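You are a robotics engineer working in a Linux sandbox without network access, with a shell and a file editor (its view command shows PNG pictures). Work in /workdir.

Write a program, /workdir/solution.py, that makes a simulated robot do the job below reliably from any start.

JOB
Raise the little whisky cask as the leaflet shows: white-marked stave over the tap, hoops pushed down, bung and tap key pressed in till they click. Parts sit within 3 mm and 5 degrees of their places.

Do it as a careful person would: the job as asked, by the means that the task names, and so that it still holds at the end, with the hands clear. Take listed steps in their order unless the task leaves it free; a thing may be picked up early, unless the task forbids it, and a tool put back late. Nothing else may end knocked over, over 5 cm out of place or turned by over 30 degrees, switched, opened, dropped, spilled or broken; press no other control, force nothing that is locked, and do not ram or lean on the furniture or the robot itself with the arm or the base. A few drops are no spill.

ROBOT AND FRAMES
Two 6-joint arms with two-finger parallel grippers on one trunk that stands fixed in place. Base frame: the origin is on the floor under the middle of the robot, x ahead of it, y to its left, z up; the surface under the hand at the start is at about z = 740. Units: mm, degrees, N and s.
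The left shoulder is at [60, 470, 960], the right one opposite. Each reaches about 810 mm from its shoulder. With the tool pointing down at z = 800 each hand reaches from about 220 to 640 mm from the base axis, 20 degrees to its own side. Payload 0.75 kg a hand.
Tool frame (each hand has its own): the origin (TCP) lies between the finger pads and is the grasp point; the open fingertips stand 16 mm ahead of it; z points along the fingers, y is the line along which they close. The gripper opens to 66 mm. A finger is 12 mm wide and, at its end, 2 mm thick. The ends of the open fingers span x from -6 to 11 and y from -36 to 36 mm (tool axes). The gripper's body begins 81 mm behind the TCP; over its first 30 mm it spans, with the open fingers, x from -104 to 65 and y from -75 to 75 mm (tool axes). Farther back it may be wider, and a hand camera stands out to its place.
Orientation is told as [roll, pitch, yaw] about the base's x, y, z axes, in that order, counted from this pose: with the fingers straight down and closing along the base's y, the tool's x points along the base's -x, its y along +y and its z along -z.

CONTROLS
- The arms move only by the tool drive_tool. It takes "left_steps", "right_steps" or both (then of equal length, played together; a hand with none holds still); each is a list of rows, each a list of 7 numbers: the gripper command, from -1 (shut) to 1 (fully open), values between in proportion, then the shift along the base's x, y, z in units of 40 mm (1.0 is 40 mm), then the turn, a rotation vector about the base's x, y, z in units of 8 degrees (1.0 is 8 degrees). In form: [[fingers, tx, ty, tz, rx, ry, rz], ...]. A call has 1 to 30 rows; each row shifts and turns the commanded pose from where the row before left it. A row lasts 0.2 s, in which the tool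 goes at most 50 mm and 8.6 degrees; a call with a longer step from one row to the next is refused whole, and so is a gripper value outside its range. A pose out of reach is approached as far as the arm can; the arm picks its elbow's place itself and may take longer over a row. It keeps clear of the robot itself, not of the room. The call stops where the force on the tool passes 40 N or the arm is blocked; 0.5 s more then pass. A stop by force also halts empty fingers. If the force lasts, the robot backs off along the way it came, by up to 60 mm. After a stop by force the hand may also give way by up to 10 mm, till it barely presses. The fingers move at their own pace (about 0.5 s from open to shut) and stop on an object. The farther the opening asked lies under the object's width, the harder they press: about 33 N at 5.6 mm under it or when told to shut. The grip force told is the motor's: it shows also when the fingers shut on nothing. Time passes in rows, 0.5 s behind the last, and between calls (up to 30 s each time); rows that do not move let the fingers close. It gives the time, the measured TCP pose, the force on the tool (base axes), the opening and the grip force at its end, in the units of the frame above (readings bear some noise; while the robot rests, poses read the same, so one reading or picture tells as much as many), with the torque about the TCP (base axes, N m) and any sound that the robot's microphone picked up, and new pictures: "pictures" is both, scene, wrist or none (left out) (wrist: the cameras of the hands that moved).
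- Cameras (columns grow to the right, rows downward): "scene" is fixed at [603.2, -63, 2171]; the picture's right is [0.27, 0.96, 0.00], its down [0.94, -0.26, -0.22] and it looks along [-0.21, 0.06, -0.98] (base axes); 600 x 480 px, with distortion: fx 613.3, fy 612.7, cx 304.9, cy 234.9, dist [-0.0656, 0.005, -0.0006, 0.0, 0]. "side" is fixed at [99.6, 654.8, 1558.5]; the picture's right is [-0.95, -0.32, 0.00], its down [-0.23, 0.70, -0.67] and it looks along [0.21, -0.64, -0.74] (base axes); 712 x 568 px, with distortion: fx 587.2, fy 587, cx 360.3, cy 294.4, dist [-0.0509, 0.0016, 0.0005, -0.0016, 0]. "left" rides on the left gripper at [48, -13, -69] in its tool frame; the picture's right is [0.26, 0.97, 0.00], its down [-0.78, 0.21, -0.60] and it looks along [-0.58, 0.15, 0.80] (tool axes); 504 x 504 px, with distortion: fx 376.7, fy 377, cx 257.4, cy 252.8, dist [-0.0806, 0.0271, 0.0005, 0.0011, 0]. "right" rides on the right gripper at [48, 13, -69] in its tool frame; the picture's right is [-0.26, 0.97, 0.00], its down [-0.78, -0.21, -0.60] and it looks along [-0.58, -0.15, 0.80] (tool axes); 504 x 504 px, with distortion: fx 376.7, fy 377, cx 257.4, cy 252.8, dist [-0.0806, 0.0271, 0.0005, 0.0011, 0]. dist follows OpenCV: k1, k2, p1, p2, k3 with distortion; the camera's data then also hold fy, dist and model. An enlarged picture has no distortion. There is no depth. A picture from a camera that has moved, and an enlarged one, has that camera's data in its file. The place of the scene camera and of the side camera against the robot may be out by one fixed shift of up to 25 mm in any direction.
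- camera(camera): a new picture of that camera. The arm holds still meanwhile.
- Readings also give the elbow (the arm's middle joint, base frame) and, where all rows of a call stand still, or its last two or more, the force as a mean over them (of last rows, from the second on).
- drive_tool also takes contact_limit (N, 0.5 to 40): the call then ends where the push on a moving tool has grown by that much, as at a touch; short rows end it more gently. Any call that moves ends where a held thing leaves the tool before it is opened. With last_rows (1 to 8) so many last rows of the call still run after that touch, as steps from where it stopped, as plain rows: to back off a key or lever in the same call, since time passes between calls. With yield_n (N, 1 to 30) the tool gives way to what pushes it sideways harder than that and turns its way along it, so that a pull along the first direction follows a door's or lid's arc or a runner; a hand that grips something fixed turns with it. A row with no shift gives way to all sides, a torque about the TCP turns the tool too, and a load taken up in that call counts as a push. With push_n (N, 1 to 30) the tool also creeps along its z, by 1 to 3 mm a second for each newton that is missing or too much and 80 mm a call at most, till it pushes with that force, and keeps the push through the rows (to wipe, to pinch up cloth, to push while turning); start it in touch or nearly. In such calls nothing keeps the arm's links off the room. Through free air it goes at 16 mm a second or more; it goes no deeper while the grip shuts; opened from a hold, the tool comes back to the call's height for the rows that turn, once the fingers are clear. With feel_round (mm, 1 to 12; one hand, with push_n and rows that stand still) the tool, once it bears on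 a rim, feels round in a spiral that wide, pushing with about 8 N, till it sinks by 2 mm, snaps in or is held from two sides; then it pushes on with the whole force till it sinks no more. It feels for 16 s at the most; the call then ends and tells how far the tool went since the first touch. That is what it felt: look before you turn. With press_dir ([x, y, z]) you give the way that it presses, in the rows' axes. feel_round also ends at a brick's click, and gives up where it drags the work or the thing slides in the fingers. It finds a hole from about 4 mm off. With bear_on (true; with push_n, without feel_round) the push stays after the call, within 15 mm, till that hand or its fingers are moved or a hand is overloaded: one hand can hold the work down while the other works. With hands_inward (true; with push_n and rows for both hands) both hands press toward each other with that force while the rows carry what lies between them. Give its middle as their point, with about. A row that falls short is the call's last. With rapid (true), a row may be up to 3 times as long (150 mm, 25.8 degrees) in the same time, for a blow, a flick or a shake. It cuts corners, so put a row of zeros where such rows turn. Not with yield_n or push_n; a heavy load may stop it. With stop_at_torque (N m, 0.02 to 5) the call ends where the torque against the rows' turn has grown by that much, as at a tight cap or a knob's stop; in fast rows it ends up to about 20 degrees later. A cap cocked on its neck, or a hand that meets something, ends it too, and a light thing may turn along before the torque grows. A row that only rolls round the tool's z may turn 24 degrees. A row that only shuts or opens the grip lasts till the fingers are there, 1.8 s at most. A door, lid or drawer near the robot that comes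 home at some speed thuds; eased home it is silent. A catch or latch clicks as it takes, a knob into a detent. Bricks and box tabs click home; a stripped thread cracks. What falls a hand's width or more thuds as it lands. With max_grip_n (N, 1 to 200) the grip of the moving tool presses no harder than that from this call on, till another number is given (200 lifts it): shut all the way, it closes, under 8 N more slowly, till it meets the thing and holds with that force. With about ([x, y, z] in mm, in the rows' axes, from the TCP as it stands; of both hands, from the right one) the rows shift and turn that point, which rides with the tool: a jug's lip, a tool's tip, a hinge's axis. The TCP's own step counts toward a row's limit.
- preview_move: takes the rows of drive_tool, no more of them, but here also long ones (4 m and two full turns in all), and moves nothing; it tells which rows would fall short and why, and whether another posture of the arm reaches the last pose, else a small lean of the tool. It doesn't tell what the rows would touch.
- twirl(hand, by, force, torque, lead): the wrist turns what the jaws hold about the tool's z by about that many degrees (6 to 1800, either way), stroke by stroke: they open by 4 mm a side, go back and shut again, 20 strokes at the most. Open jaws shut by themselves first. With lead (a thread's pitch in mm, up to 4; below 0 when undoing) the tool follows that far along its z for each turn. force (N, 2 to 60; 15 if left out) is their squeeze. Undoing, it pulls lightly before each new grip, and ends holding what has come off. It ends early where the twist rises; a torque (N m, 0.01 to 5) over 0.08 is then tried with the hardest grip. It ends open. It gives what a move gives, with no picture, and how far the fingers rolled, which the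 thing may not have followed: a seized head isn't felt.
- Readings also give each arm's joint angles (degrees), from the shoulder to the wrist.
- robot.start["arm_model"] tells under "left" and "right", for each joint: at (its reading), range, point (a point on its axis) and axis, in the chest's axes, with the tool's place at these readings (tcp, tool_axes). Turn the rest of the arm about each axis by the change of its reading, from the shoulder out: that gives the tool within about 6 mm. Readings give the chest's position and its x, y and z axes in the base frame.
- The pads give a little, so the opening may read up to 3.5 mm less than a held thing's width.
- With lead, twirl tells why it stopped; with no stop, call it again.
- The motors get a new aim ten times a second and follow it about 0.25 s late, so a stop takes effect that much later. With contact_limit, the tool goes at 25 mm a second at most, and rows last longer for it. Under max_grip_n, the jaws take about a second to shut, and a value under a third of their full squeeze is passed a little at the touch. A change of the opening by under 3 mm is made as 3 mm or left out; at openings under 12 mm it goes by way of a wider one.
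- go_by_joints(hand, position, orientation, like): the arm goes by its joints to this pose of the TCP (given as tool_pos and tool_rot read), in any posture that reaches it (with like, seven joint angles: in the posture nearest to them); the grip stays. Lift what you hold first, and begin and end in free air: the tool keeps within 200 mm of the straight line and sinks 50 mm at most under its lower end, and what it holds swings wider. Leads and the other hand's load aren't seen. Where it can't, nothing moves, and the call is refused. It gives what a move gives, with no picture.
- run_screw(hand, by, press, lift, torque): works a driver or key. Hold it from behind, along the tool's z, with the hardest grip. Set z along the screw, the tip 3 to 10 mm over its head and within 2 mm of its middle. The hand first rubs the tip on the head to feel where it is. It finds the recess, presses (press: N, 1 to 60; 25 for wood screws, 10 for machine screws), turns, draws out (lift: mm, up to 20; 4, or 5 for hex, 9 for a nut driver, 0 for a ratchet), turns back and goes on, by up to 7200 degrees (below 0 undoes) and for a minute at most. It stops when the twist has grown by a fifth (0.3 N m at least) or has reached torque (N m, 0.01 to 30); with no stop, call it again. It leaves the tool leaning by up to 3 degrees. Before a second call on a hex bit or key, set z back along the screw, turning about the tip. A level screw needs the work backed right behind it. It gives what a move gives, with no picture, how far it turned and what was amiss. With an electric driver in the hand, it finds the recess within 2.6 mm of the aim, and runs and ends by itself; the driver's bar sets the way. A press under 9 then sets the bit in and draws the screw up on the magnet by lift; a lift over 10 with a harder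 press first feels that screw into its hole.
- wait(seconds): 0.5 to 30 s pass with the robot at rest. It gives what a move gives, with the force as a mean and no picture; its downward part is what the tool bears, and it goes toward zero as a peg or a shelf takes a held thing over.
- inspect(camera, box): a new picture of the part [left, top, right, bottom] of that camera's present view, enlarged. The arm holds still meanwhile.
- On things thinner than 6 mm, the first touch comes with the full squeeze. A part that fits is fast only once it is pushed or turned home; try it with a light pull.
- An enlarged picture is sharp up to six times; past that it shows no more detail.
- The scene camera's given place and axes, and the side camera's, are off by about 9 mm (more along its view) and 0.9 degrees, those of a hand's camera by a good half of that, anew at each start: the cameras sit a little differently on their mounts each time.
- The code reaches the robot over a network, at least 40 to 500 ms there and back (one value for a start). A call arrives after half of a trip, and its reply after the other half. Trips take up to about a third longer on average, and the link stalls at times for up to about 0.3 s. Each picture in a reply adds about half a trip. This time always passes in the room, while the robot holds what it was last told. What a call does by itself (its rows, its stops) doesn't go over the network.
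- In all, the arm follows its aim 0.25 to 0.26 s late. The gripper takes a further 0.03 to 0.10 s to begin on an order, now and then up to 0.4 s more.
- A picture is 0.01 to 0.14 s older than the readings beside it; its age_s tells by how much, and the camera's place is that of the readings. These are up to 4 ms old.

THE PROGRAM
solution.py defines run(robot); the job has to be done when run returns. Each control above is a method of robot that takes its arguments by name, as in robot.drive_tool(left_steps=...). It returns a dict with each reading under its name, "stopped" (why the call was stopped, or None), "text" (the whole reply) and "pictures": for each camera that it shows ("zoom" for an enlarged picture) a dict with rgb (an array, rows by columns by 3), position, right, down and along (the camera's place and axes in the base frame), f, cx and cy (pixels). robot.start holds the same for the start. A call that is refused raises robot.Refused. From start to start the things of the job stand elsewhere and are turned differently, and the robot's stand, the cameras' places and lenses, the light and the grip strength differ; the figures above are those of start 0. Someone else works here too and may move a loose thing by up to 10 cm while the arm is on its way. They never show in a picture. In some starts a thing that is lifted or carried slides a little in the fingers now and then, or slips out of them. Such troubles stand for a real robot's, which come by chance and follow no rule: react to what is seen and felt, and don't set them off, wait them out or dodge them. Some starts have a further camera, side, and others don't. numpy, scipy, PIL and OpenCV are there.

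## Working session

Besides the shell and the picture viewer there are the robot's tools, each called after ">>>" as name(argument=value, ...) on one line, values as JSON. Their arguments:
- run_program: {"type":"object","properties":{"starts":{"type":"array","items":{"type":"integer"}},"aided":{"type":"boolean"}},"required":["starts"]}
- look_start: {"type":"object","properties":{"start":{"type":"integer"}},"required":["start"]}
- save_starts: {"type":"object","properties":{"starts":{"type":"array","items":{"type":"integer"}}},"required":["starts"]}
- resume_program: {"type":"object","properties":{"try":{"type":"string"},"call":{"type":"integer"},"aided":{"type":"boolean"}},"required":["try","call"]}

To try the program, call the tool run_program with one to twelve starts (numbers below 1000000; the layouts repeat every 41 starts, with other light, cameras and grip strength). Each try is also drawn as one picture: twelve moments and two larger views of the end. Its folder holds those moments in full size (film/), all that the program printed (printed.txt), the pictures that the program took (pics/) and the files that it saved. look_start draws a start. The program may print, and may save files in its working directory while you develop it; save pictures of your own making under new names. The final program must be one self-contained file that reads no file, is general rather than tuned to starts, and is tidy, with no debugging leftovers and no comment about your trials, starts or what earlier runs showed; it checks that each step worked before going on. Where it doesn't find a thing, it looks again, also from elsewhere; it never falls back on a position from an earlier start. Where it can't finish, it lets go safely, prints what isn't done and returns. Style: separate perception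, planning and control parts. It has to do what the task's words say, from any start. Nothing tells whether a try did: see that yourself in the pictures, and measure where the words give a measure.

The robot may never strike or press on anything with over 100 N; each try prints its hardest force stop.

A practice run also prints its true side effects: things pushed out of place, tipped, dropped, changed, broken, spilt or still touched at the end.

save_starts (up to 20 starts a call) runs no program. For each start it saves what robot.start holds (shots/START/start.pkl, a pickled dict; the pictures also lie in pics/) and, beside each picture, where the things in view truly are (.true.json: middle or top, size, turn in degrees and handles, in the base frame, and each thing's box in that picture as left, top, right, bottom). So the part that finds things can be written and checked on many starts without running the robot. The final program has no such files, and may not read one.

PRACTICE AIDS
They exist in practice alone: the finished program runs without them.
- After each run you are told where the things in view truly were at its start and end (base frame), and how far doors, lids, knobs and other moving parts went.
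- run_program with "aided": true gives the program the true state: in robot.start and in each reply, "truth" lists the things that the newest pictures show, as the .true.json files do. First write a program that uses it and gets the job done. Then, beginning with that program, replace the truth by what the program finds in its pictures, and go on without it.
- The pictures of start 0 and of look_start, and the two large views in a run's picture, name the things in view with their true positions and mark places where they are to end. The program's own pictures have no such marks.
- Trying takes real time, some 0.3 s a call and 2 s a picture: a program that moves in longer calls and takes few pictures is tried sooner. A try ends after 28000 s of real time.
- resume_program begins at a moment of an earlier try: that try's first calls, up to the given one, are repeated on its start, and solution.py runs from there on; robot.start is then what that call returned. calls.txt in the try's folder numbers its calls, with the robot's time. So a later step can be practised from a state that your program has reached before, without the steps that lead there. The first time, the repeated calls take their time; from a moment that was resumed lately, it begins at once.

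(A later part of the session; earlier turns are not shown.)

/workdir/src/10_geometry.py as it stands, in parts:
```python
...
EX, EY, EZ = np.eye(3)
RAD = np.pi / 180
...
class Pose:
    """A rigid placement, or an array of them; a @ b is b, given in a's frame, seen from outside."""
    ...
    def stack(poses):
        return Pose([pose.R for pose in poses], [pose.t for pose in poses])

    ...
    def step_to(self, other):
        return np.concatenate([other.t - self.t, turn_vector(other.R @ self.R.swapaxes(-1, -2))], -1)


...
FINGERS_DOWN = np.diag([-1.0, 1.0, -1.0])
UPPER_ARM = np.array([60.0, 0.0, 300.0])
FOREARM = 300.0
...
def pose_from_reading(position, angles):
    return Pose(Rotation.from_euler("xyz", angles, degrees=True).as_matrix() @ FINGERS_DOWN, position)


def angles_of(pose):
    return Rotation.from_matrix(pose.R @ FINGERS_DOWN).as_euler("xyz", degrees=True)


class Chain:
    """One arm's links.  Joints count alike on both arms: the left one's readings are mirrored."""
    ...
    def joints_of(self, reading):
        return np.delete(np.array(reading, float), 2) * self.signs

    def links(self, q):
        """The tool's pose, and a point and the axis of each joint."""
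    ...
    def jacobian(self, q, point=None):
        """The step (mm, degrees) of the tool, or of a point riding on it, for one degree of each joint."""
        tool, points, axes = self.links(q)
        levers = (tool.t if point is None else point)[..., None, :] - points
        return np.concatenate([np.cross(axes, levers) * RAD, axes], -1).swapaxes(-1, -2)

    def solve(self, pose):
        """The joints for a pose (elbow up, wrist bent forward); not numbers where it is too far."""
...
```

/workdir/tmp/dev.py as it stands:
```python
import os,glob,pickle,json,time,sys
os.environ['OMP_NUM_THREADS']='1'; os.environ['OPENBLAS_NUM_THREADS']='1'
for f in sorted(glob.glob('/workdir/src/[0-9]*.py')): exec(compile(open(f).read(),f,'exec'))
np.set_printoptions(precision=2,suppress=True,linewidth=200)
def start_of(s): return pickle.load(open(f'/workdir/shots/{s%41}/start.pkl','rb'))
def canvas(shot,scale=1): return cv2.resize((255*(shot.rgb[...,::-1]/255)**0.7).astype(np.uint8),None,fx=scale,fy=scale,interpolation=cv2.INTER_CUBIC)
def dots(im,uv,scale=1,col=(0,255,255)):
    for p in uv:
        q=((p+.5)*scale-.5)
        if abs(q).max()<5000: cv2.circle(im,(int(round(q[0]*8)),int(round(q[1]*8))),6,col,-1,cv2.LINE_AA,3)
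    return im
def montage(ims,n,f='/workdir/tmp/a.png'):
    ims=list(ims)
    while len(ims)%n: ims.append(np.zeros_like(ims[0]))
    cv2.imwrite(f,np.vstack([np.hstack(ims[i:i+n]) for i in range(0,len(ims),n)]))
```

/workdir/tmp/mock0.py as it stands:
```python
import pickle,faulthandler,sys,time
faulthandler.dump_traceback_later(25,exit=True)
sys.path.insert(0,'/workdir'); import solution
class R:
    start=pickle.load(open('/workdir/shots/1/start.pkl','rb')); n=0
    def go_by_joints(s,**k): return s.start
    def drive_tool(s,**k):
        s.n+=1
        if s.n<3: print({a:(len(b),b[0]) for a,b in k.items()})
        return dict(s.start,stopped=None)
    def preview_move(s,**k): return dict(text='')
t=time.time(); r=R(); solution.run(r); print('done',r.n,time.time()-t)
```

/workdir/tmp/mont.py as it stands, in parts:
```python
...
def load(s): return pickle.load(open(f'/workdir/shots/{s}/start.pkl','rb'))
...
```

View /workdir/tmp/a.png

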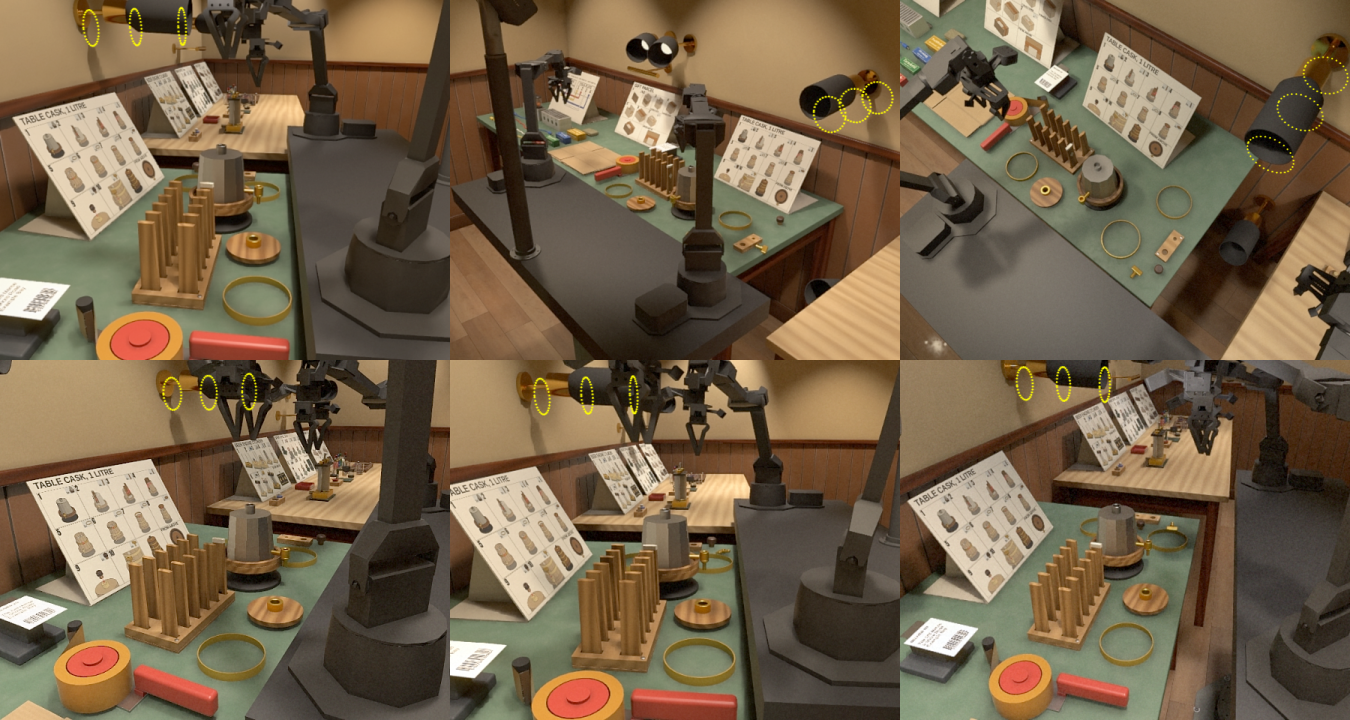

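```bash
cd /workdir && cat > tmp/k3.py <<'E'
exec(open('/workdir/tmp/dev.py').read())
def torques(ch,q):
    tool,pts,ax=ch.links(q)
    masses=[(0.8,(pts[1]+pts[2])/2*1.0,1),(0.6,pts[2]*0.55+pts[3]*0.45,2),(0.45,pts[3]*0.85+pts[2]*0.15,3),(0.35,tool((0,0,-150)),4),(0.45,tool((-10,0,-90)),5)]
    t=np.zeros(6)
    for m,c,j in masses: t[:j+1]+=(np.cross(c-pts[:j+1],-EZ*9.81*m)*ax[:j+1]).sum(1)/1000
    return t
for s,h in [(1,'left'),(2,'left'),(2,'right'),(6,'left'),(6,'right')]:
    log=pickle.load(open(f'runs/010_start{s}/log.pkl','rb')); ch=Chain(h,start_of(s))
    n=next((i for i,l in enumerate(log) if l[2]['stopped']),len(log)); log=log[:n]
    if n<20: continue
    C=np.array([l[0][h] for l in log]); Q=np.array([ch.joints_of(l[2][h+'_joint angles']) for l in log]); tag=[l[1] for l in log]
    T=np.array([torques(ch,q) for q in Q]); W=np.array([ch.jacobian(q).T@np.r_[np.array(l[2].get(h+'_mean force',l[2][h+'_ft_force']))/RAD/1000,l[2][h+'_moment']] for q,l in zip(Q,log)])
    idx=[i for i in range(2,n) if tag[i]=='rest' and tag[i-1]=='mid']; S=np.array([np.sign(C[i-1]-C[i-2]) for i in idx])
    ib=[i for i in range(1,n) if tag[i]=='big']; Sb=np.array([np.sign(C[i]-C[i-1])*(abs(C[i]-C[i-1])>1.5) for i in ib])
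    print(s,h,n)
    for j in range(6):
        A=np.c_[np.ones(len(idx)),T[idx,j],S[:,j]]; y=(C-Q)[idx,j]; x=np.linalg.lstsq(A,y,rcond=1e-6)[0]
        k=Sb[:,j]!=0; Ab=np.c_[np.ones(len(ib)),T[ib,j],Sb[:,j]][k]; yb=(C-Q)[ib,j][k]; xb=np.linalg.lstsq(Ab,yb,rcond=1e-6)[0]
        B=np.c_[np.ones(n),T[:,j],W[:,j]][idx+ib]; z=(C-Q)[idx+ib,j]; w=np.linalg.lstsq(B,z,rcond=1e-6)[0]
        print('  J',j+1,'mid',x,(y-A@x).std().round(2),'big',xb,(yb-Ab@xb).std().round(2),' with force',w,(z-B@w).std().round(2),'T',T[:,j].mean().round(1))
    if s==2 and h=='left':
        for i in range(0,18): print(tag[i].ljust(6),C[i]-C[i-1] if tag[i] in('mid','small') else '',C[i]-Q[i])
E
timeout 100 python tmp/k3.py
```

```text
1 left 27
  J 1 mid [0.03 0.   0.18] 0.09 big [-0.02  0.    0.17] 0.04  with force [-0.04  0.   -0.23] 0.16 T 0.0
  J 2 mid [ 1.43 -0.36  0.36] 0.06 big [ 0.22 -0.18  0.7 ] 0.1  with force [-1.51  0.09 -1.16] 0.51 T 6.7
  J 3 mid [-6.65  1.55  0.22] 0.1 big [-66.71  15.98   0.23] 0.03  with force [-4.65  1.06 -0.22] 0.18 T 4.1
  J 4 mid [ 0.01 -0.89  0.09] 0.06 big [-0.04 -0.67  0.07] 0.05  with force [-0.03 -0.95 -0.35] 0.07 T -0.0
  J 5 mid [-0.19 -2.69  0.14] 0.14 big [-0.02  2.48  0.26] 0.1  with force [-0.38 -4.11 -0.07] 0.22 T -0.1
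  J 6 mid [  0.03 -17.15   0.09] 0.1 big [ -0.03 -12.41   0.07] 0.1  with force [ -0.06 -17.67  -4.22] 0.1 T 0.0
2 left 73
  J 1 mid [-0.15  0.    0.16] 0.16 big [-0.07  0.    0.2 ] 0.15  with force [-0.1   0.   -0.19] 0.24 T 0.0
  J 2 mid [-0.28 -0.11  0.52] 0.19 big [ 0.27 -0.18  0.57] 0.19  with force [-0.25 -0.07 -0.85] 0.45 T 4.4
  J 3 mid [ 0.52 -0.19  0.38] 0.19 big [ 0.84 -0.27  0.35] 0.18  with force [ 1.29 -0.37 -0.38] 0.23 T 4.2
  J 4 mid [ 0.11 -0.91  0.15] 0.15 big [ 0.01 -0.69  0.18] 0.13  with force [ 0.05 -1.13 -0.58] 0.17 T -0.1
  J 5 mid [-0.12 -0.62  0.17] 0.17 big [-0.07 -0.49  0.16] 0.16  with force [-0.14 -0.97 -0.04] 0.22 T -0.0
  J 6 mid [-0.16 -5.84  0.16] 0.21 big [-0.02 -6.    0.13] 0.18  with force [-0.12 -5.72 -2.21] 0.25 T 0.0
big     [ 0.09 -0.2  -0.41  0.45 -0.17 -0.24]
mid    [ 2. -2.  2. -2. -2. -2.] [ 0.09 -1.7   0.09  0.15 -0.47 -0.44]
rest    [ 0.09 -1.7   0.09  0.15 -0.47 -0.44]
small  [ 0.25  0.25  0.25  0.25 -0.25 -0.25] [ 0.14 -1.25 -0.26  0.4   0.08 -0.19]
small  [ 0.25  0.25  0.25  0.25 -0.25 -0.25] [ 0.19 -1.   -0.31  0.05  0.03  0.06]
small  [ 0.25  0.25  0.25  0.25 -0.25 -0.25] [ 0.24 -0.75 -0.26  0.2  -0.02 -0.09]
small  [ 0.25  0.25  0.25  0.25 -0.25 -0.25] [ 0.09 -0.5  -0.41  0.25  0.23  0.06]
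small  [ 0.25  0.25  0.25  0.25 -0.25 -0.25] [ 0.14 -0.45 -0.26  0.4  -0.12 -0.19]
small  [ 0.25  0.25  0.25  0.25 -0.25 -0.25] [-0.01 -0.2  -0.01  0.65 -0.17 -0.44]
big     [ 0.27 -0.5   0.03 -0.42  0.24  0.08]
rest    [ 0.27 -0.5   0.03 -0.42  0.24  0.08]
mid    [-2.  2.  2. -2. -2. -2.] [-0.33 -0.2   0.03 -0.52 -0.06 -0.42]
rest    [-0.33 -0.2   0.03 -0.42 -0.06 -0.32]
big     [-0.36 -0.22 -0.38  0.21  0.01 -0.24]
mid    [-2.  2.  2. -2. -2. -2.] [-0.26 -0.52  0.72 -0.09 -0.39 -0.44]
rest    [-0.26 -0.52  0.72 -0.09 -0.39 -0.44]
big     [-0.17 -1.1  -0.47  0.48 -0.25  0.08]
rest    [-0.07 -1.1  -0.37  0.38 -0.25  0.08]
2 right 73
  J 1 mid [0.01 0.   0.08] 0.17 big [0.09 0.   0.05] 0.14  with force [ 0.05  0.   -0.03] 0.18 T 0.0
  J 2 mid [-0.45 -0.05  0.6 ] 0.27 big [ 0.11 -0.14  0.52] 0.19  with force [-0.32 -0.04 -0.89] 0.49 T 5.2
  J 3 mid [-0.53  0.01  0.26] 0.24 big [-1.61  0.29  0.41] 0.19  with force [-0.48  0.01 -0.37] 0.22 T 4.3
  J 4 mid [ 0.05 -0.83  0.17] 0.1 big [ 0.06 -1.61  0.  ] 0.16  with force [ 0.05 -1.17 -0.98] 0.17 T 0.1
  J 5 mid [ 0.12 -0.77  0.06] 0.25 big [ 0.03 -1.32  0.11] 0.19  with force [ 0.13 -1.29  0.08] 0.25 T 0.1
  J 6 mid [ 0.   -3.78  0.15] 0.21 big [ 0.15 -1.04  0.22] 0.19  with force [ 0.07 -0.95 -3.01] 0.28 T -0.0
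6 left 73
  J 1 mid [-0.17  0.   -0.02] 0.23 big [-0.1   0.    0.16] 0.12  with force [-0.11  0.    0.05] 0.22 T 0.0
  J 2 mid [ 0.18 -0.17  0.58] 0.16 big [ 0.12 -0.15  0.65] 0.16  with force [-0.74  0.01 -0.58] 0.51 T 4.8
  J 3 mid [-0.96  0.11  0.38] 0.16 big [-0.04 -0.1   0.43] 0.2  with force [ 0.23 -0.18 -0.33] 0.28 T 4.2
  J 4 mid [-0.04 -0.92  0.19] 0.21 big [ 0.03 -0.97  0.15] 0.14  with force [-0.05 -1.28  0.58] 0.24 T -0.1
  J 5 mid [ 0.09 -0.77  0.33] 0.19 big [ 0.02 -0.44  0.27] 0.14  with force [ 0.05 -0.88 -0.09] 0.32 T -0.0
  J 6 mid [-0.14  6.38  0.33] 0.28 big [ -0.1  -14.22   0.18] 0.15  with force [-0.18  2.05 -3.45] 0.36 T 0.0
6 right 73
  J 1 mid [-0.03  0.    0.09] 0.13 big [0.05 0.   0.15] 0.12  with force [0.   0.   0.03] 0.18 T 0.0
  J 2 mid [ 0.13 -0.18  0.62] 0.18 big [-0.45 -0.08  0.52] 0.13  with force [-1.01  0.02 -0.63] 0.5 T 5.4
  J 3 mid [ 1.82 -0.5   0.47] 0.21 big [ 0.95 -0.32  0.37] 0.19  with force [ 1.03 -0.32 -0.33] 0.28 T 4.2
  J 4 mid [ 0.02 -0.52  0.19] 0.16 big [-0.03 -0.7   0.19] 0.12  with force [ 0.05 -0.64 -0.1 ] 0.23 T -0.1
  J 5 mid [-0.02 -0.27  0.19] 0.2 big [ 0.04 -0.27  0.16] 0.15  with force [ 0.   -0.31 -0.  ] 0.25 T -0.1
  J 6 mid [-0.03  2.19  0.14] 0.16 big [ 0.1  -7.71  0.13] 0.18  with force [ 0.05 -4.94  3.61] 0.22 T -0.0
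```

```bash
cd /workdir
cat > tmp/k4.py <<'E'
exec(open('/workdir/tmp/dev.py').read())
for s,h in [(2,'left'),(6,'left')]:
    log=pickle.load(open(f'runs/010_start{s}/log.pkl','rb')); ch=Chain(h,start_of(s))
    C=np.array([l[0][h] for l in log]); Q=np.array([ch.joints_of(l[2][h+'_joint angles']) for l in log]); tag=[l[1] for l in log]
    P=Pose.stack([pose_from_reading(l[2][h+'_tool_pos'],l[2][h+'_tool_rot']) for l in log]); Q2=ch.solve(P)
    print((Q2-Q).std(0),(Q2-Q).mean(0),ch.tool(Q).step_to(P).std(0))
    E=ch.tool(C).step_to(P)
    for i in range(len(log)):
        if tag[i]=='small' and i<45: print(i,E[i],C[i]-Q2[i],log[i][2][h+'_ft_force'])
E
timeout 100 python tmp/k4.py
```

```text
[0.04 0.04 0.05 0.07 0.05 0.07] [-0.01 -0.08  0.12  0.02 -0.04 -0.06] [0.21 0.25 0.28 0.05 0.06 0.05]
3 [ -0.03  -1.94 -11.88   0.21   1.56  -0.15] [ 0.1  -1.19 -0.41  0.35  0.09 -0.07] [4.3, -2.6, 0.4]
4 [-0.42 -1.79 -9.77  0.43  1.24 -0.15] [ 0.25 -0.95 -0.42 -0.02  0.02  0.12] [3.0, -1.3, 1.1]
5 [-0.67 -2.45 -7.55  0.23  1.03 -0.31] [ 0.28 -0.71 -0.31  0.15  0.   -0.06] [1.1, -0.8, 1.0]
6 [-1.3  -1.32 -6.63  0.05  0.72 -0.09] [ 0.15 -0.37 -0.62  0.14  0.26  0.16] [0.8, -1.4, 1.4]
7 [-1.68 -2.09 -5.12 -0.02  0.84 -0.19] [ 0.22 -0.34 -0.33  0.32 -0.11 -0.07] [-1.9, -0.5, -1.3]
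8 [-1.44 -1.47 -2.1  -0.31  0.61 -0.24] [ 0.01 -0.08 -0.09  0.62 -0.16 -0.43] [-0.1, -1.0, 1.5]
23 [-1.99  3.36 -5.66  0.78  1.18  0.24] [-0.49 -0.2  -0.56  0.47 -0.39 -0.64] [-1.1, 1.2, -1.6]
24 [-0.18  0.67 -4.22  0.33  0.65  0.18] [-0.24 -0.43 -0.33  0.21  0.09 -0.04] [0.5, -2.1, 0.0]
25 [-0.26  0.37 -4.18  0.41  0.94  0.23] [-0.25 -0.63 -0.1   0.42 -0.17 -0.2 ] [-0.4, -0.9, 0.0]
26 [ 0.36  1.66 -2.94  0.74  0.73  0.27] [-0.34 -0.58  0.01  0.11 -0.36 -0.35] [2.0, -2.1, 1.2]
27 [ 0.19  1.64 -2.71  0.35  0.79  0.15] [-0.67 -0.37 -0.02  0.6  -0.08 -0.78] [2.7, -1.6, 2.1]
28 [-0.17  1.21 -3.78  0.36  0.76  0.45] [-0.31 -0.49 -0.17  0.26 -0.17  0.02] [2.4, -1.3, 1.1]
43 [-0.27  1.19 -5.47  0.11  0.83  0.44] [-0.43 -0.53 -0.42  0.44  0.24  0.08] [-0.1, -0.9, 0.4]
44 [ 0.41 -0.13 -5.02  0.38  0.9   0.2 ] [-0.22 -0.81 -0.13  0.3   0.05 -0.05] [1.7, -1.4, 1.3]
[0.04 0.04 0.04 0.04 0.06 0.06] [-0.01 -0.09  0.1   0.03 -0.03 -0.06] [0.22 0.21 0.25 0.05 0.05 0.04]
3 [-1.88  1.27 -5.67  1.02  0.71 -0.19] [ 0.09 -0.46 -0.5   0.12 -0.25 -0.14] [-0.6, 1.6, -0.2]
4 [-1.5  -0.64 -6.54  0.81  0.61 -0.07] [ 0.18 -0.68 -0.38  0.13  0.04  0.1 ] [1.1, -2.3, 1.1]
5 [-1.11 -0.85 -6.92  0.86  1.02 -0.02] [-0.03 -0.93 -0.11  0.46 -0.21 -0.1 ] [0.2, -1.2, 1.1]
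6 [-0.8  -1.48 -8.1   0.93  1.14  0.12] [-0.05 -1.17 -0.02  0.52 -0.19  0.  ] [2.9, -3.7, 1.3]
7 [-0.18 -1.72 -9.77  1.33  0.89  0.12] [ 0.1  -1.43 -0.05  0.1  -0.15  0.2 ] [3.1, -4.9, 2.5]
8 [ -0.45  -1.67 -10.65   1.3    1.    -0.05] [ 0.08 -1.41 -0.25  0.2   0.02  0.03] [3.2, -2.9, 0.2]
23 [ 1.17 -0.81 -6.57  0.35  0.8  -0.23] [ 0.07 -0.87 -0.59 -0.01  0.59 -0.13] [1.4, -1.1, -1.0]
24 [ 1.93 -1.72 -6.27  0.23  1.01  0.08] [ 0.   -1.17 -0.28  0.22  0.44  0.1 ] [2.2, -1.1, -0.4]
25 [ 2.6  -2.32 -4.46  0.02  0.59  0.06] [ 0.05 -1.01 -0.03  0.25  0.49  0.13] [3.2, -1.7, 0.1]
26 [ 2.6  -2.11 -4.06  0.21  0.74  0.07] [ 0.1  -1.14  0.12  0.14  0.25  0.19] [2.3, -1.4, 0.3]
27 [ 2.01 -1.48 -3.76  0.22  0.76 -0.02] [ 0.05 -0.99  0.04  0.11  0.17  0.03] [2.9, -1.0, 1.5]
28 [ 2.14 -1.33 -4.06 -0.03  0.68 -0.03] [-0.14 -0.9  -0.07  0.27  0.37 -0.16] [3.1, -1.4, 0.9]
43 [-0.11  1.33 -7.73  0.85  1.25 -0.14] [-0.33 -0.83 -0.77  0.2   0.18 -0.47] [0.3, 0.8, -1.8]
44 [-0.45  0.91 -5.07  0.71  0.93 -0.11] [-0.15 -0.61 -0.46  0.11 -0.05 -0.28] [0.2, -0.7, 0.1]
```

```bash
cd /workdir && sed -i 's/UPPER_ARM = np.array(\[60.0/UPPER_ARM = np.array([59.55/' src/10_geometry.py && cat > tmp/k5.py <<'E'
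exec(open('/workdir/tmp/k3.py').read().split('for s,h in')[0])
def test(fun,name,show=False):
    out=[];RES=[];CART=[]
    for s,h in [(2,'left'),(2,'right'),(6,'left'),(6,'right')]:
        log=pickle.load(open(f'runs/010_start{s}/log.pkl','rb')); ch=Chain(h,start_of(s))
        C=np.array([l[0][h] for l in log]); tag=[l[1] for l in log]
        Q=(np.array([ch.joints_of(l[2][h+'_joint angles']) for l in log])+ch.solve(Pose.stack([pose_from_reading(l[2][h+'_tool_pos'],l[2][h+'_tool_rot']) for l in log])))/2
        P=ch.tool(C); C2=ch.solve(Pose.stack([fun(P[i]) for i in range(len(C))])); T=np.array([torques(ch,q) for q in Q]); n=len(C)
        idx=[i for i in range(2,n) if tag[i]=='rest' and tag[i-1]=='mid']; S=[np.sign(C[i-1]-C[i-2]) for i in idx]
        ib=[i for i in range(1,n) if tag[i]=='big' and abs(C[i]-C[i-1]).min()>1]; S=np.array(S+[np.sign(C[i]-C[i-1]) for i in ib]); idx+=ib
        R=[]
        for j in range(6):
            A=np.c_[np.ones(len(idx)),T[idx,j],S[:,j]]; y=(C2-Q)[idx,j]; R.append(y-A@np.linalg.lstsq(A,y,rcond=1e-6)[0])
        R=np.array(R).T; RES.append(R); CART.append((ch.jacobian(Q[idx])@R[...,None])[...,0])
    R=np.vstack(RES); print(name,R.std(0),np.vstack(CART).std(0))
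    if show: print(np.corrcoef(R.T)); print(np.corrcoef(np.vstack(CART).T))
test(lambda P:P,'plain',True)
for dp,da in ((1,1),(1,.5),(1,.1),(.1,.5),(.1,1),(2,.5)):
    test(lambda P:pose_from_reading(np.round(P.t/dp)*dp,np.round(angles_of(P)/da)*da),f'{dp} {da}')
E
timeout 100 python tmp/k5.py; sed -n 5,8p runs/010_start2/calls.txt | cut -c1-400
```

```text
plain [0.17 0.21 0.21 0.16 0.19 0.23] [0.75 0.78 1.15 0.13 0.19 0.14]
[[ 1.   -0.11  0.09 -0.59 -0.04  0.73]
 [-0.11  1.   -0.47 -0.06  0.12 -0.04]
 [ 0.09 -0.47  1.   -0.13 -0.71 -0.09]
 [-0.59 -0.06 -0.13  1.    0.26 -0.58]
 [-0.04  0.12 -0.71  0.26  1.    0.09]
 [ 0.73 -0.04 -0.09 -0.58  0.09  1.  ]]
[[ 1.   -0.15 -0.13 -0.26  0.05 -0.12]
 [-0.15  1.    0.07 -0.06  0.08  0.14]
 [-0.13  0.07  1.    0.18 -0.61 -0.11]
 [-0.26 -0.06  0.18  1.   -0.06 -0.07]
 [ 0.05  0.08 -0.61 -0.06  1.   -0.02]
 [-0.12  0.14 -0.11 -0.07 -0.02  1.  ]]
1 1 [0.26 0.29 0.3  0.38 0.34 0.48] [0.84 0.86 1.19 0.31 0.34 0.3 ]
1 0.5 [0.19 0.24 0.27 0.21 0.29 0.3 ] [0.84 0.87 1.23 0.18 0.25 0.2 ]
1 0.1 [0.17 0.22 0.23 0.15 0.2  0.23] [0.81 0.85 1.18 0.13 0.19 0.15]
0.1 0.5 [0.19 0.24 0.25 0.21 0.28 0.3 ] [0.78 0.81 1.21 0.18 0.24 0.2 ]
0.1 1 [0.27 0.29 0.3  0.38 0.34 0.48] [0.79 0.8  1.16 0.31 0.33 0.3 ]
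2 0.5 [0.26 0.24 0.29 0.23 0.31 0.35] [0.95 1.03 1.27 0.18 0.25 0.21]
5 8.6 s drive_tool
6 9.8 s drive_tool
7 10.9 s drive_tool
8 12.1 s drive_tool
```

```bash
cd /workdir && cat src/10_geometry.py > solution.py && cat >> solution.py <<'E'

import pickle,faulthandler
def run(robot):
    faulthandler.dump_traceback_later(400,exit=True)
    r=robot.start; log=[]; h='left'; ch=Chain(h,r); cmd=ch.joints_of(r[h+'_joint angles'])
    def gbj(q,tag):
        nonlocal cmd
        P=ch.tool(q); r=robot.go_by_joints(hand=h,position=P.t.tolist(),orientation=angles_of(P).tolist(),like=np.insert(q*ch.signs,2,0).tolist()); cmd=q; log.append((q,tag,r))
    def drv(q,tag,n=1,**k):
        nonlocal cmd
        P=ch.tool(cmd+(q-cmd)*np.linspace(0,1,n+1)[:,None]); S=P[:-1].step_to(P[1:])/np.r_[40,40,40,8,8,8]
        r=robot.drive_tool(left_steps=[[1]+s for s in S.tolist()],**k); cmd=q; log.append((q,tag,r))
    gbj(np.array([-35,5,68,10,95,20.]),'big'); d=np.array([1,-1,1,1,-1,1.])
    gbj(cmd+2*d,'mid')
    for i in range(16): gbj(cmd+.15*d,'g')
    for i in range(16): gbj(cmd-.15*d,'gr')
    for i in range(16): drv(cmd-.15*d,'d')
    for i in range(12): drv(cmd-.01*d,'tiny')
    for i in range(10): drv(cmd-.5*d,'d5',5)
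    for i in range(10): gbj(cmd+(-1)**i*2*d,'alt')
    gbj(cmd+np.r_[20,-10,10,0,0,120],'big')
    pickle.dump(log,open('log.pkl','wb'))
E
cd tmp && timeout 60 python mock0.py | tail -1
```

```text
done 38 0.02049851417541504
```

>>> run_program(starts=[2])

```text
start 2: the program ran to its end; ended at 74 s after 83 calls; force stops 0; side effects: none; picture: runs/011_start2/film.png
truly, at the start (base frame, mm): marked tap stave middle [411.0, 130.0, 815.0], turned 0.0 degrees; oak stave middle [475.0, 315.0, 815.0], turned 0.0 degrees; oak stave middle [475.0, 278.0, 815.0], turned 0.0 degrees; oak stave middle [475.0, 241.0, 815.0], turned 0.0 degrees; oak stave middle [475.0, 204.0, 815.0], turned 0.0 degrees; oak stave middle [475.0, 167.0, 815.0], turned 0.0 degrees; oak stave middle [475.0, 130.0, 815.0], turned 0.0 degrees; oak stave middle [411.0, 315.0, 815.0], turned 0.0 degrees; oak stave middle [411.0, 278.0, 815.0], turned 0.0 degrees; oak stave middle [411.0, 241.0, 815.0], turned 0.0 degrees; oak stave middle [411.0, 204.0, 815.0], turned 0.0 degrees; oak stave middle [411.0, 167.0, 815.0], turned 0.0 degrees; large hoop middle [359.0, -194.0, 747.0], turned 78.0 degrees; medium hoop middle [532.0, -196.0, 747.0], turned 21.0 degrees; small hoop middle [293.0, 317.0, 747.0], turned 0.0 degrees; cask lid middle [299.0, 151.0, 757.0], turned 95.0 degrees
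truly, at the end (base frame, mm): marked tap stave middle [411.0, 130.0, 815.0], turned 0.0 degrees; oak stave middle [475.0, 315.0, 815.0], turned 0.0 degrees; oak stave middle [475.0, 278.0, 815.0], turned 0.0 degrees; oak stave middle [475.0, 241.0, 815.0], turned 0.0 degrees; oak stave middle [475.0, 204.0, 815.0], turned 0.0 degrees; oak stave middle [475.0, 167.0, 815.0], turned 0.0 degrees; oak stave middle [475.0, 130.0, 815.0], turned 0.0 degrees; oak stave middle [411.0, 315.0, 815.0], turned 0.0 degrees; oak stave middle [411.0, 278.0, 815.0], turned 0.0 degrees; oak stave middle [411.0, 241.0, 815.0], turned 0.0 degrees; oak stave middle [411.0, 204.0, 815.0], turned 0.0 degrees; oak stave middle [411.0, 167.0, 815.0], turned 0.0 degrees; large hoop middle [359.0, -194.0, 747.0], turned 78.0 degrees; medium hoop middle [532.0, -196.0, 747.0], turned 21.0 degrees; small hoop middle [293.0, 317.0, 747.0], turned 0.0 degrees; cask lid middle [299.0, 151.0, 757.0], turned 95.0 degrees
```

```bash
cd /workdir && cat > tmp/k6.py <<'E'
exec(open('/workdir/tmp/dev.py').read())
log=pickle.load(open(sorted(glob.glob('runs/*_start2/log.pkl'))[-1],'rb')); h='left'; ch=Chain(h,start_of(2))
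C=np.array([l[0] for l in log]); tag=np.array([l[1] for l in log]); t=np.array([l[2]['time_s'] for l in log])
Q=(np.array([ch.joints_of(l[2][h+'_joint angles']) for l in log])+ch.solve(Pose.stack([pose_from_reading(l[2][h+'_tool_pos'],l[2][h+'_tool_rot']) for l in log])))/2
for k in ('g','gr','d','tiny','d5','alt','big'):
    L=(C-Q)[tag==k]; print(k,'dt',np.diff(np.r_[0,t])[tag==k].mean().round(2),L[-8:].mean(0),L[-8:].std(0))
print((C-Q)[tag=='gr'][:10]); print((C-Q)[tag=='alt'][:6]); print(log[3][2]['text'][:120])
E
timeout 100 python tmp/k6.py
```

```text
g dt 0.76 [ 0.11 -1.41 -0.14  0.28 -0.17 -0.02] [0.07 0.08 0.13 0.11 0.15 0.08]
gr dt 0.76 [-0.14 -0.2  -0.81 -0.14  0.09 -0.04] [0.07 0.12 0.14 0.12 0.18 0.08]
d dt 0.75 [-0.22 -0.22 -0.83 -0.17  0.17 -0.12] [0.06 0.13 0.2  0.11 0.17 0.09]
tiny dt 0.76 [-0.2  -0.23 -0.61 -0.1   0.18  0.04] [0.02 0.02 0.05 0.02 0.02 0.02]
d5 dt 1.56 [-0.21 -0.31 -0.74 -0.23  0.16 -0.08] [0.04 0.12 0.22 0.06 0.27 0.08]
alt dt 0.8 [ 0.04 -0.99 -0.36 -0.03 -0.14 -0.01] [0.05 0.8  0.54 0.31 0.35 0.21]
big dt 2.0 [ 0.09 -0.85 -0.44  0.15 -0.04  0.15] [0.02 0.48 0.28 0.16 0.04 0.03]
[[-0.16 -1.22 -0.35  0.27  0.09 -0.2 ]
 [-0.18 -1.07 -0.65  0.03  0.27 -0.17]
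 [-0.26 -0.91 -0.56 -0.12 -0.22 -0.28]
 [-0.2  -0.78 -0.6  -0.02 -0.12 -0.27]
 [-0.07 -0.6  -0.77 -0.12  0.06 -0.12]
 [-0.09 -0.47 -0.91 -0.32  0.04 -0.01]
 [-0.04 -0.34 -0.66 -0.17 -0.13 -0.07]
 [-0.09 -0.29 -0.67 -0.19 -0.12 -0.09]
 [-0.23 -0.27 -0.64  0.05 -0.07 -0.1 ]
 [-0.19 -0.09 -0.87 -0.1   0.15 -0.05]]
[[-0.01 -1.45 -0.28  0.27 -0.09  0.11]
 [-0.04 -0.17 -0.94 -0.2   0.27 -0.2 ]
 [ 0.11 -1.77  0.05  0.17 -0.41  0.2 ]
 [-0.04 -0.25 -0.76 -0.11  0.06 -0.21]
 [ 0.05 -1.77  0.26  0.24 -0.52  0.1 ]
 [-0.03 -0.16 -0.96 -0.3   0.25 -0.31]]
time_s: 4.0
left_tool_pos: [429.2, 280.6, 1143.9]
left_tool_rot: [15.7, -7.2, -54.0]
left_ft_force: [3.3, -3.0, 2.0]
lef
```

```bash
cd /workdir && cat >> tmp/k6.py <<'E'
import matplotlib; matplotlib.use('Agg'); import matplotlib.pyplot as plt
f,ax=plt.subplots(6,1,figsize=(11,8),sharex=True)
for j in range(6):
    ax[j].plot((C-Q)[:,j],'.-'); ax[j].grid()
    for i in np.nonzero(tag[1:]!=tag[:-1])[0]: ax[j].axvline(i+.5,color='k')
plt.tight_layout(); plt.savefig('tmp/a.png',dpi=90)
E
timeout 100 python tmp/k6.py | tail -1
```

```text
lefTraceback (most recent call last):
  File "/workdir/tmp/k6.py", line 8, in <module>
    import matplotlib; matplotlib.use('Agg'); import matplotlib.pyplot as plt
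    ^^^^^^^^^^^^^^^^^
ModuleNotFoundError: No module named 'matplotlib'
```

View /workdir/tmp/a.png

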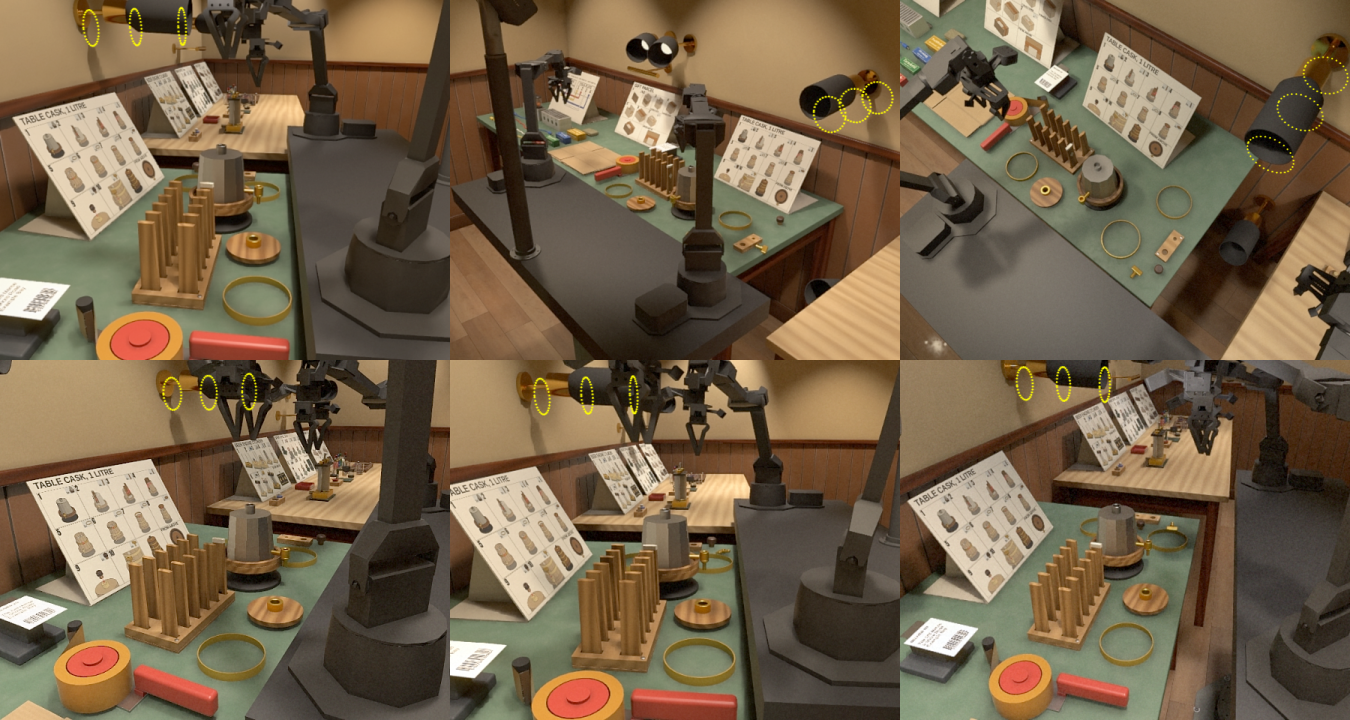

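```bash
cd /workdir && head -4 tmp/k6.py > tmp/k7.py && cat >> tmp/k7.py <<'E'
for k,n in (('g',10),('d',10),('tiny',5),('d5',8)):
    i=np.nonzero(tag==k)[0]; i=i[:n] if k=='tiny' else i[-n:]
    dC=ch.tool(C[i-1]).step_to(ch.tool(C[i])); dQ=ch.tool(Q[i-1]).step_to(ch.tool(Q[i]))
    print(k,dC.mean(0))
    for a,b in zip(dQ,Q[i]-Q[i-1]): print('  ',' '.join(f'{v:5.1f}' for v in a[:3]),'|',' '.join(f'{v:5.2f}' for v in a[3:]),'|',' '.join(f'{v:5.2f}' for v in b))
E
timeout 100 python tmp/k7.py
```

```text
g [ 0.44  1.57  0.43  0.11 -0.19  0.02]
     1.1   2.1   0.4 |  0.45 -0.27  0.15 |  0.09 -0.01  0.01  0.52 -0.01  0.08
     0.4   2.1   0.3 |  0.04 -0.08  0.05 |  0.27 -0.17  0.16  0.02 -0.09  0.22
    -0.0   1.2   0.5 | -0.00 -0.33 -0.06 |  0.08 -0.34  0.41  0.13 -0.38  0.10
    -0.1   0.6   0.7 | -0.01 -0.09 -0.03 |  0.06 -0.10 -0.00  0.02 -0.01  0.10
     1.0   1.6  -0.4 |  0.10 -0.00  0.05 |  0.25  0.02  0.04  0.04 -0.07  0.21
     0.0   2.4   0.4 |  0.41 -0.19 -0.06 |  0.11 -0.23  0.28  0.40 -0.06  0.28
     0.6   0.8   1.0 |  0.08 -0.40 -0.02 |  0.02 -0.16  0.09  0.25 -0.25  0.06
     0.5   2.2   0.9 | -0.04 -0.11  0.31 |  0.28 -0.12 -0.00  0.03  0.01 -0.01
     0.4   1.0  -0.5 | -0.02 -0.36 -0.18 |  0.11 -0.32  0.58  0.09 -0.63  0.18
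     0.7   2.2   0.7 |  0.05 -0.07  0.07 |  0.31 -0.09 -0.01  0.02  0.00  0.26
d [-0.6  -1.53 -0.42 -0.08  0.2  -0.02]
    -0.3  -1.5  -0.1 | -0.07  0.03  0.09 | -0.18  0.12 -0.14 -0.02  0.06 -0.28
    -1.2  -1.8  -0.2 | -0.30  0.14 -0.11 | -0.15 -0.05  0.08 -0.31 -0.05 -0.14
    -0.4  -1.4  -0.3 | -0.11  0.06  0.07 | -0.16  0.07 -0.04 -0.07  0.01 -0.26
     0.1  -1.4  -1.6 |  0.28  0.56  0.08 | -0.13  0.57 -0.51 -0.03  0.60 -0.12
    -1.1  -1.7   0.0 | -0.03 -0.00 -0.05 | -0.30 -0.01  0.01  0.03  0.02 -0.25
    -0.6  -1.8  -0.9 | -0.29  0.25  0.03 | -0.09  0.10 -0.01 -0.35 -0.01 -0.22
    -0.8  -1.4  -0.1 | -0.05  0.03 -0.07 | -0.22  0.01  0.00 -0.03  0.01 -0.16
    -0.4  -1.8  -1.4 | -0.21  0.39  0.08 | -0.07  0.24 -0.12 -0.36  0.12 -0.23
    -0.9  -1.0   0.1 |  0.01  0.04 -0.04 | -0.20 -0.00 -0.02  0.02  0.08 -0.14
     0.3  -1.8   0.8 | -0.27  0.26  0.07 | -0.01  0.38 -0.71 -0.34  0.40 -0.10
tiny [-0.04 -0.1  -0.03 -0.01  0.01 -0.  ]
    -0.4  -0.8   0.0 | -0.05  0.03 -0.02 | -0.11  0.02 -0.04 -0.04  0.02 -0.10
    -0.2  -0.5   0.3 | -0.04 -0.04 -0.00 | -0.08  0.00 -0.05  0.01  0.00 -0.08
    -0.1  -0.1  -0.0 | -0.00  0.00 -0.00 | -0.02  0.00 -0.00  0.00  0.00 -0.02
     0.0   0.0   0.0 |  0.00  0.00  0.00 |  0.00  0.00  0.00  0.00  0.00  0.00
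     0.0   0.0   0.0 |  0.00  0.00  0.00 |  0.00  0.00  0.00  0.00  0.00  0.00
d5 [-2.55 -4.87 -1.35 -0.17  0.7  -0.1 ]
    -4.4  -5.8  -1.5 | -0.23  0.94 -0.08 | -0.70  0.37 -0.35 -0.63  0.71 -0.71
    -2.6  -5.2  -0.8 | -0.16  0.67 -0.07 | -0.58  0.53 -0.64 -0.44  0.64 -0.56
    -2.1  -4.9  -2.7 | -0.33  0.64 -0.07 | -0.43  0.36 -0.03 -0.60  0.05 -0.53
    -1.6  -4.9  -1.8 |  0.09  0.76 -0.13 | -0.50  0.79 -0.82 -0.33  0.73 -0.38
    -3.0  -4.9  -0.2 | -0.49  0.39 -0.21 | -0.51  0.14 -0.21 -0.58  0.12 -0.45
    -2.3  -4.5  -2.3 | -0.13  0.76  0.07 | -0.43  0.51 -0.34 -0.52  0.39 -0.60
    -2.7  -5.2  -1.4 | -0.09  0.57 -0.16 | -0.60  0.48 -0.44 -0.38  0.39 -0.51
    -3.3  -5.1  -0.8 | -0.02  0.94  0.04 | -0.55  0.71 -0.92 -0.55  0.97 -0.66
```

```bash
cd /workdir && head -4 tmp/k6.py > tmp/k7.py && cat >> tmp/k7.py <<'E'
P=ch.tool(C); A=angles_of(P); AQ=angles_of(ch.tool(Q))
sets=[np.nonzero(tag==k)[0][-n:] for k,n in (('g',14),('gr',7),('d',15),('d5',9))]
for dp in (.01,.5,1,2):
  for da in (.01,.25,.4,.5,.573,1):
    C2=ch.solve(pose_from_reading(np.round(P.t/dp)*dp,np.round(A/da)*da))
    print(dp,da,[round(float((C2-Q)[i].std(0).mean()),3) for i in sets],end=' ; ')
  print()
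for i in sets[0]: print(A[i],AQ[i],P.t[i].round(1),np.array(log[i][2]['left_tool_pos']))
E
timeout 100 python tmp/k7.py
```

```text
0.01 0.01 [0.106, 0.112, 0.133, 0.145] ; 0.01 0.25 [0.11, 0.148, 0.149, 0.181] ; 0.01 0.4 [0.172, 0.171, 0.181, 0.166] ; 0.01 0.5 [0.182, 0.109, 0.156, 0.187] ; 0.01 0.573 [0.195, 0.234, 0.193, 0.2] ; 0.01 1 [0.197, 0.238, 0.292, 0.221] ; 
0.5 0.01 [0.112, 0.118, 0.132, 0.146] ; 0.5 0.25 [0.12, 0.153, 0.149, 0.179] ; 0.5 0.4 [0.17, 0.174, 0.177, 0.177] ; 0.5 0.5 [0.186, 0.107, 0.151, 0.188] ; 0.5 0.573 [0.198, 0.241, 0.193, 0.19] ; 0.5 1 [0.201, 0.235, 0.299, 0.225] ; 
1 0.01 [0.112, 0.127, 0.151, 0.144] ; 1 0.25 [0.11, 0.153, 0.165, 0.18] ; 1 0.4 [0.174, 0.184, 0.202, 0.156] ; 1 0.5 [0.179, 0.136, 0.172, 0.186] ; 1 0.573 [0.193, 0.236, 0.206, 0.217] ; 1 1 [0.207, 0.249, 0.294, 0.227] ; 
2 0.01 [0.162, 0.151, 0.18, 0.179] ; 2 0.25 [0.155, 0.173, 0.189, 0.204] ; 2 0.4 [0.223, 0.199, 0.23, 0.211] ; 2 0.5 [0.239, 0.153, 0.198, 0.212] ; 2 0.573 [0.234, 0.252, 0.218, 0.227] ; 2 1 [0.202, 0.26, 0.316, 0.289] ; 
[ 16.84  -8.79 -54.16] [ 16.04  -7.36 -54.25] [ 427.2  286.6 1155.9] [ 428.9  282.8 1144.8]
[ 17.06  -8.83 -54.18] [ 16.11  -7.32 -54.29] [ 427.7  288.2 1156.3] [ 429.9  284.3 1144.8]
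[ 17.28  -8.86 -54.19] [ 16.12  -7.24 -54.19] [ 428.2  289.8 1156.7] [ 430.9  286.3 1144.7]
[ 17.5   -8.89 -54.2 ] [ 16.52  -7.57 -54.33] [ 428.7  291.3 1157.2] [ 431.4  287.5 1146. ]
[ 17.72  -8.93 -54.22] [ 17.    -7.36 -54.24] [ 429.2  292.9 1157.6] [ 432.5  289.6 1146.4]
[ 17.94  -8.96 -54.23] [ 17.08  -7.38 -54.2 ] [ 429.6  294.4 1158. ] [ 433.   291.5 1146.7]
[ 18.17  -8.99 -54.25] [ 17.35  -7.57 -54.29] [ 430.1  296.  1158.5] [ 432.8  292.8 1147.4]
[ 18.39  -9.01 -54.26] [ 17.42  -7.63 -54.33] [ 430.5  297.6 1158.9] [ 432.8  293.5 1148.1]
[ 18.61  -9.04 -54.28] [ 17.49  -7.55 -54.29] [ 431.   299.2 1159.3] [ 433.8  294.9 1147.9]
[ 18.84  -9.07 -54.29] [ 17.89  -7.33 -54.4 ] [ 431.4  300.7 1159.8] [ 433.8  297.4 1148.1]
[ 19.06  -9.09 -54.31] [ 18.26  -7.5  -54.48] [ 431.9  302.3 1160.2] [ 434.4  298.2 1148.8]
[ 19.28  -9.12 -54.33] [ 18.33  -7.6  -54.18] [ 432.3  303.9 1160.6] [ 434.8  300.4 1149.9]
[ 19.51  -9.14 -54.34] [ 18.61  -7.82 -54.4 ] [ 432.7  305.5 1161.1] [ 435.3  301.4 1149.7]
[ 19.73  -9.16 -54.36] [ 18.7   -7.82 -54.34] [ 433.1  307.  1161.5] [ 436.1  303.7 1150.4]
```

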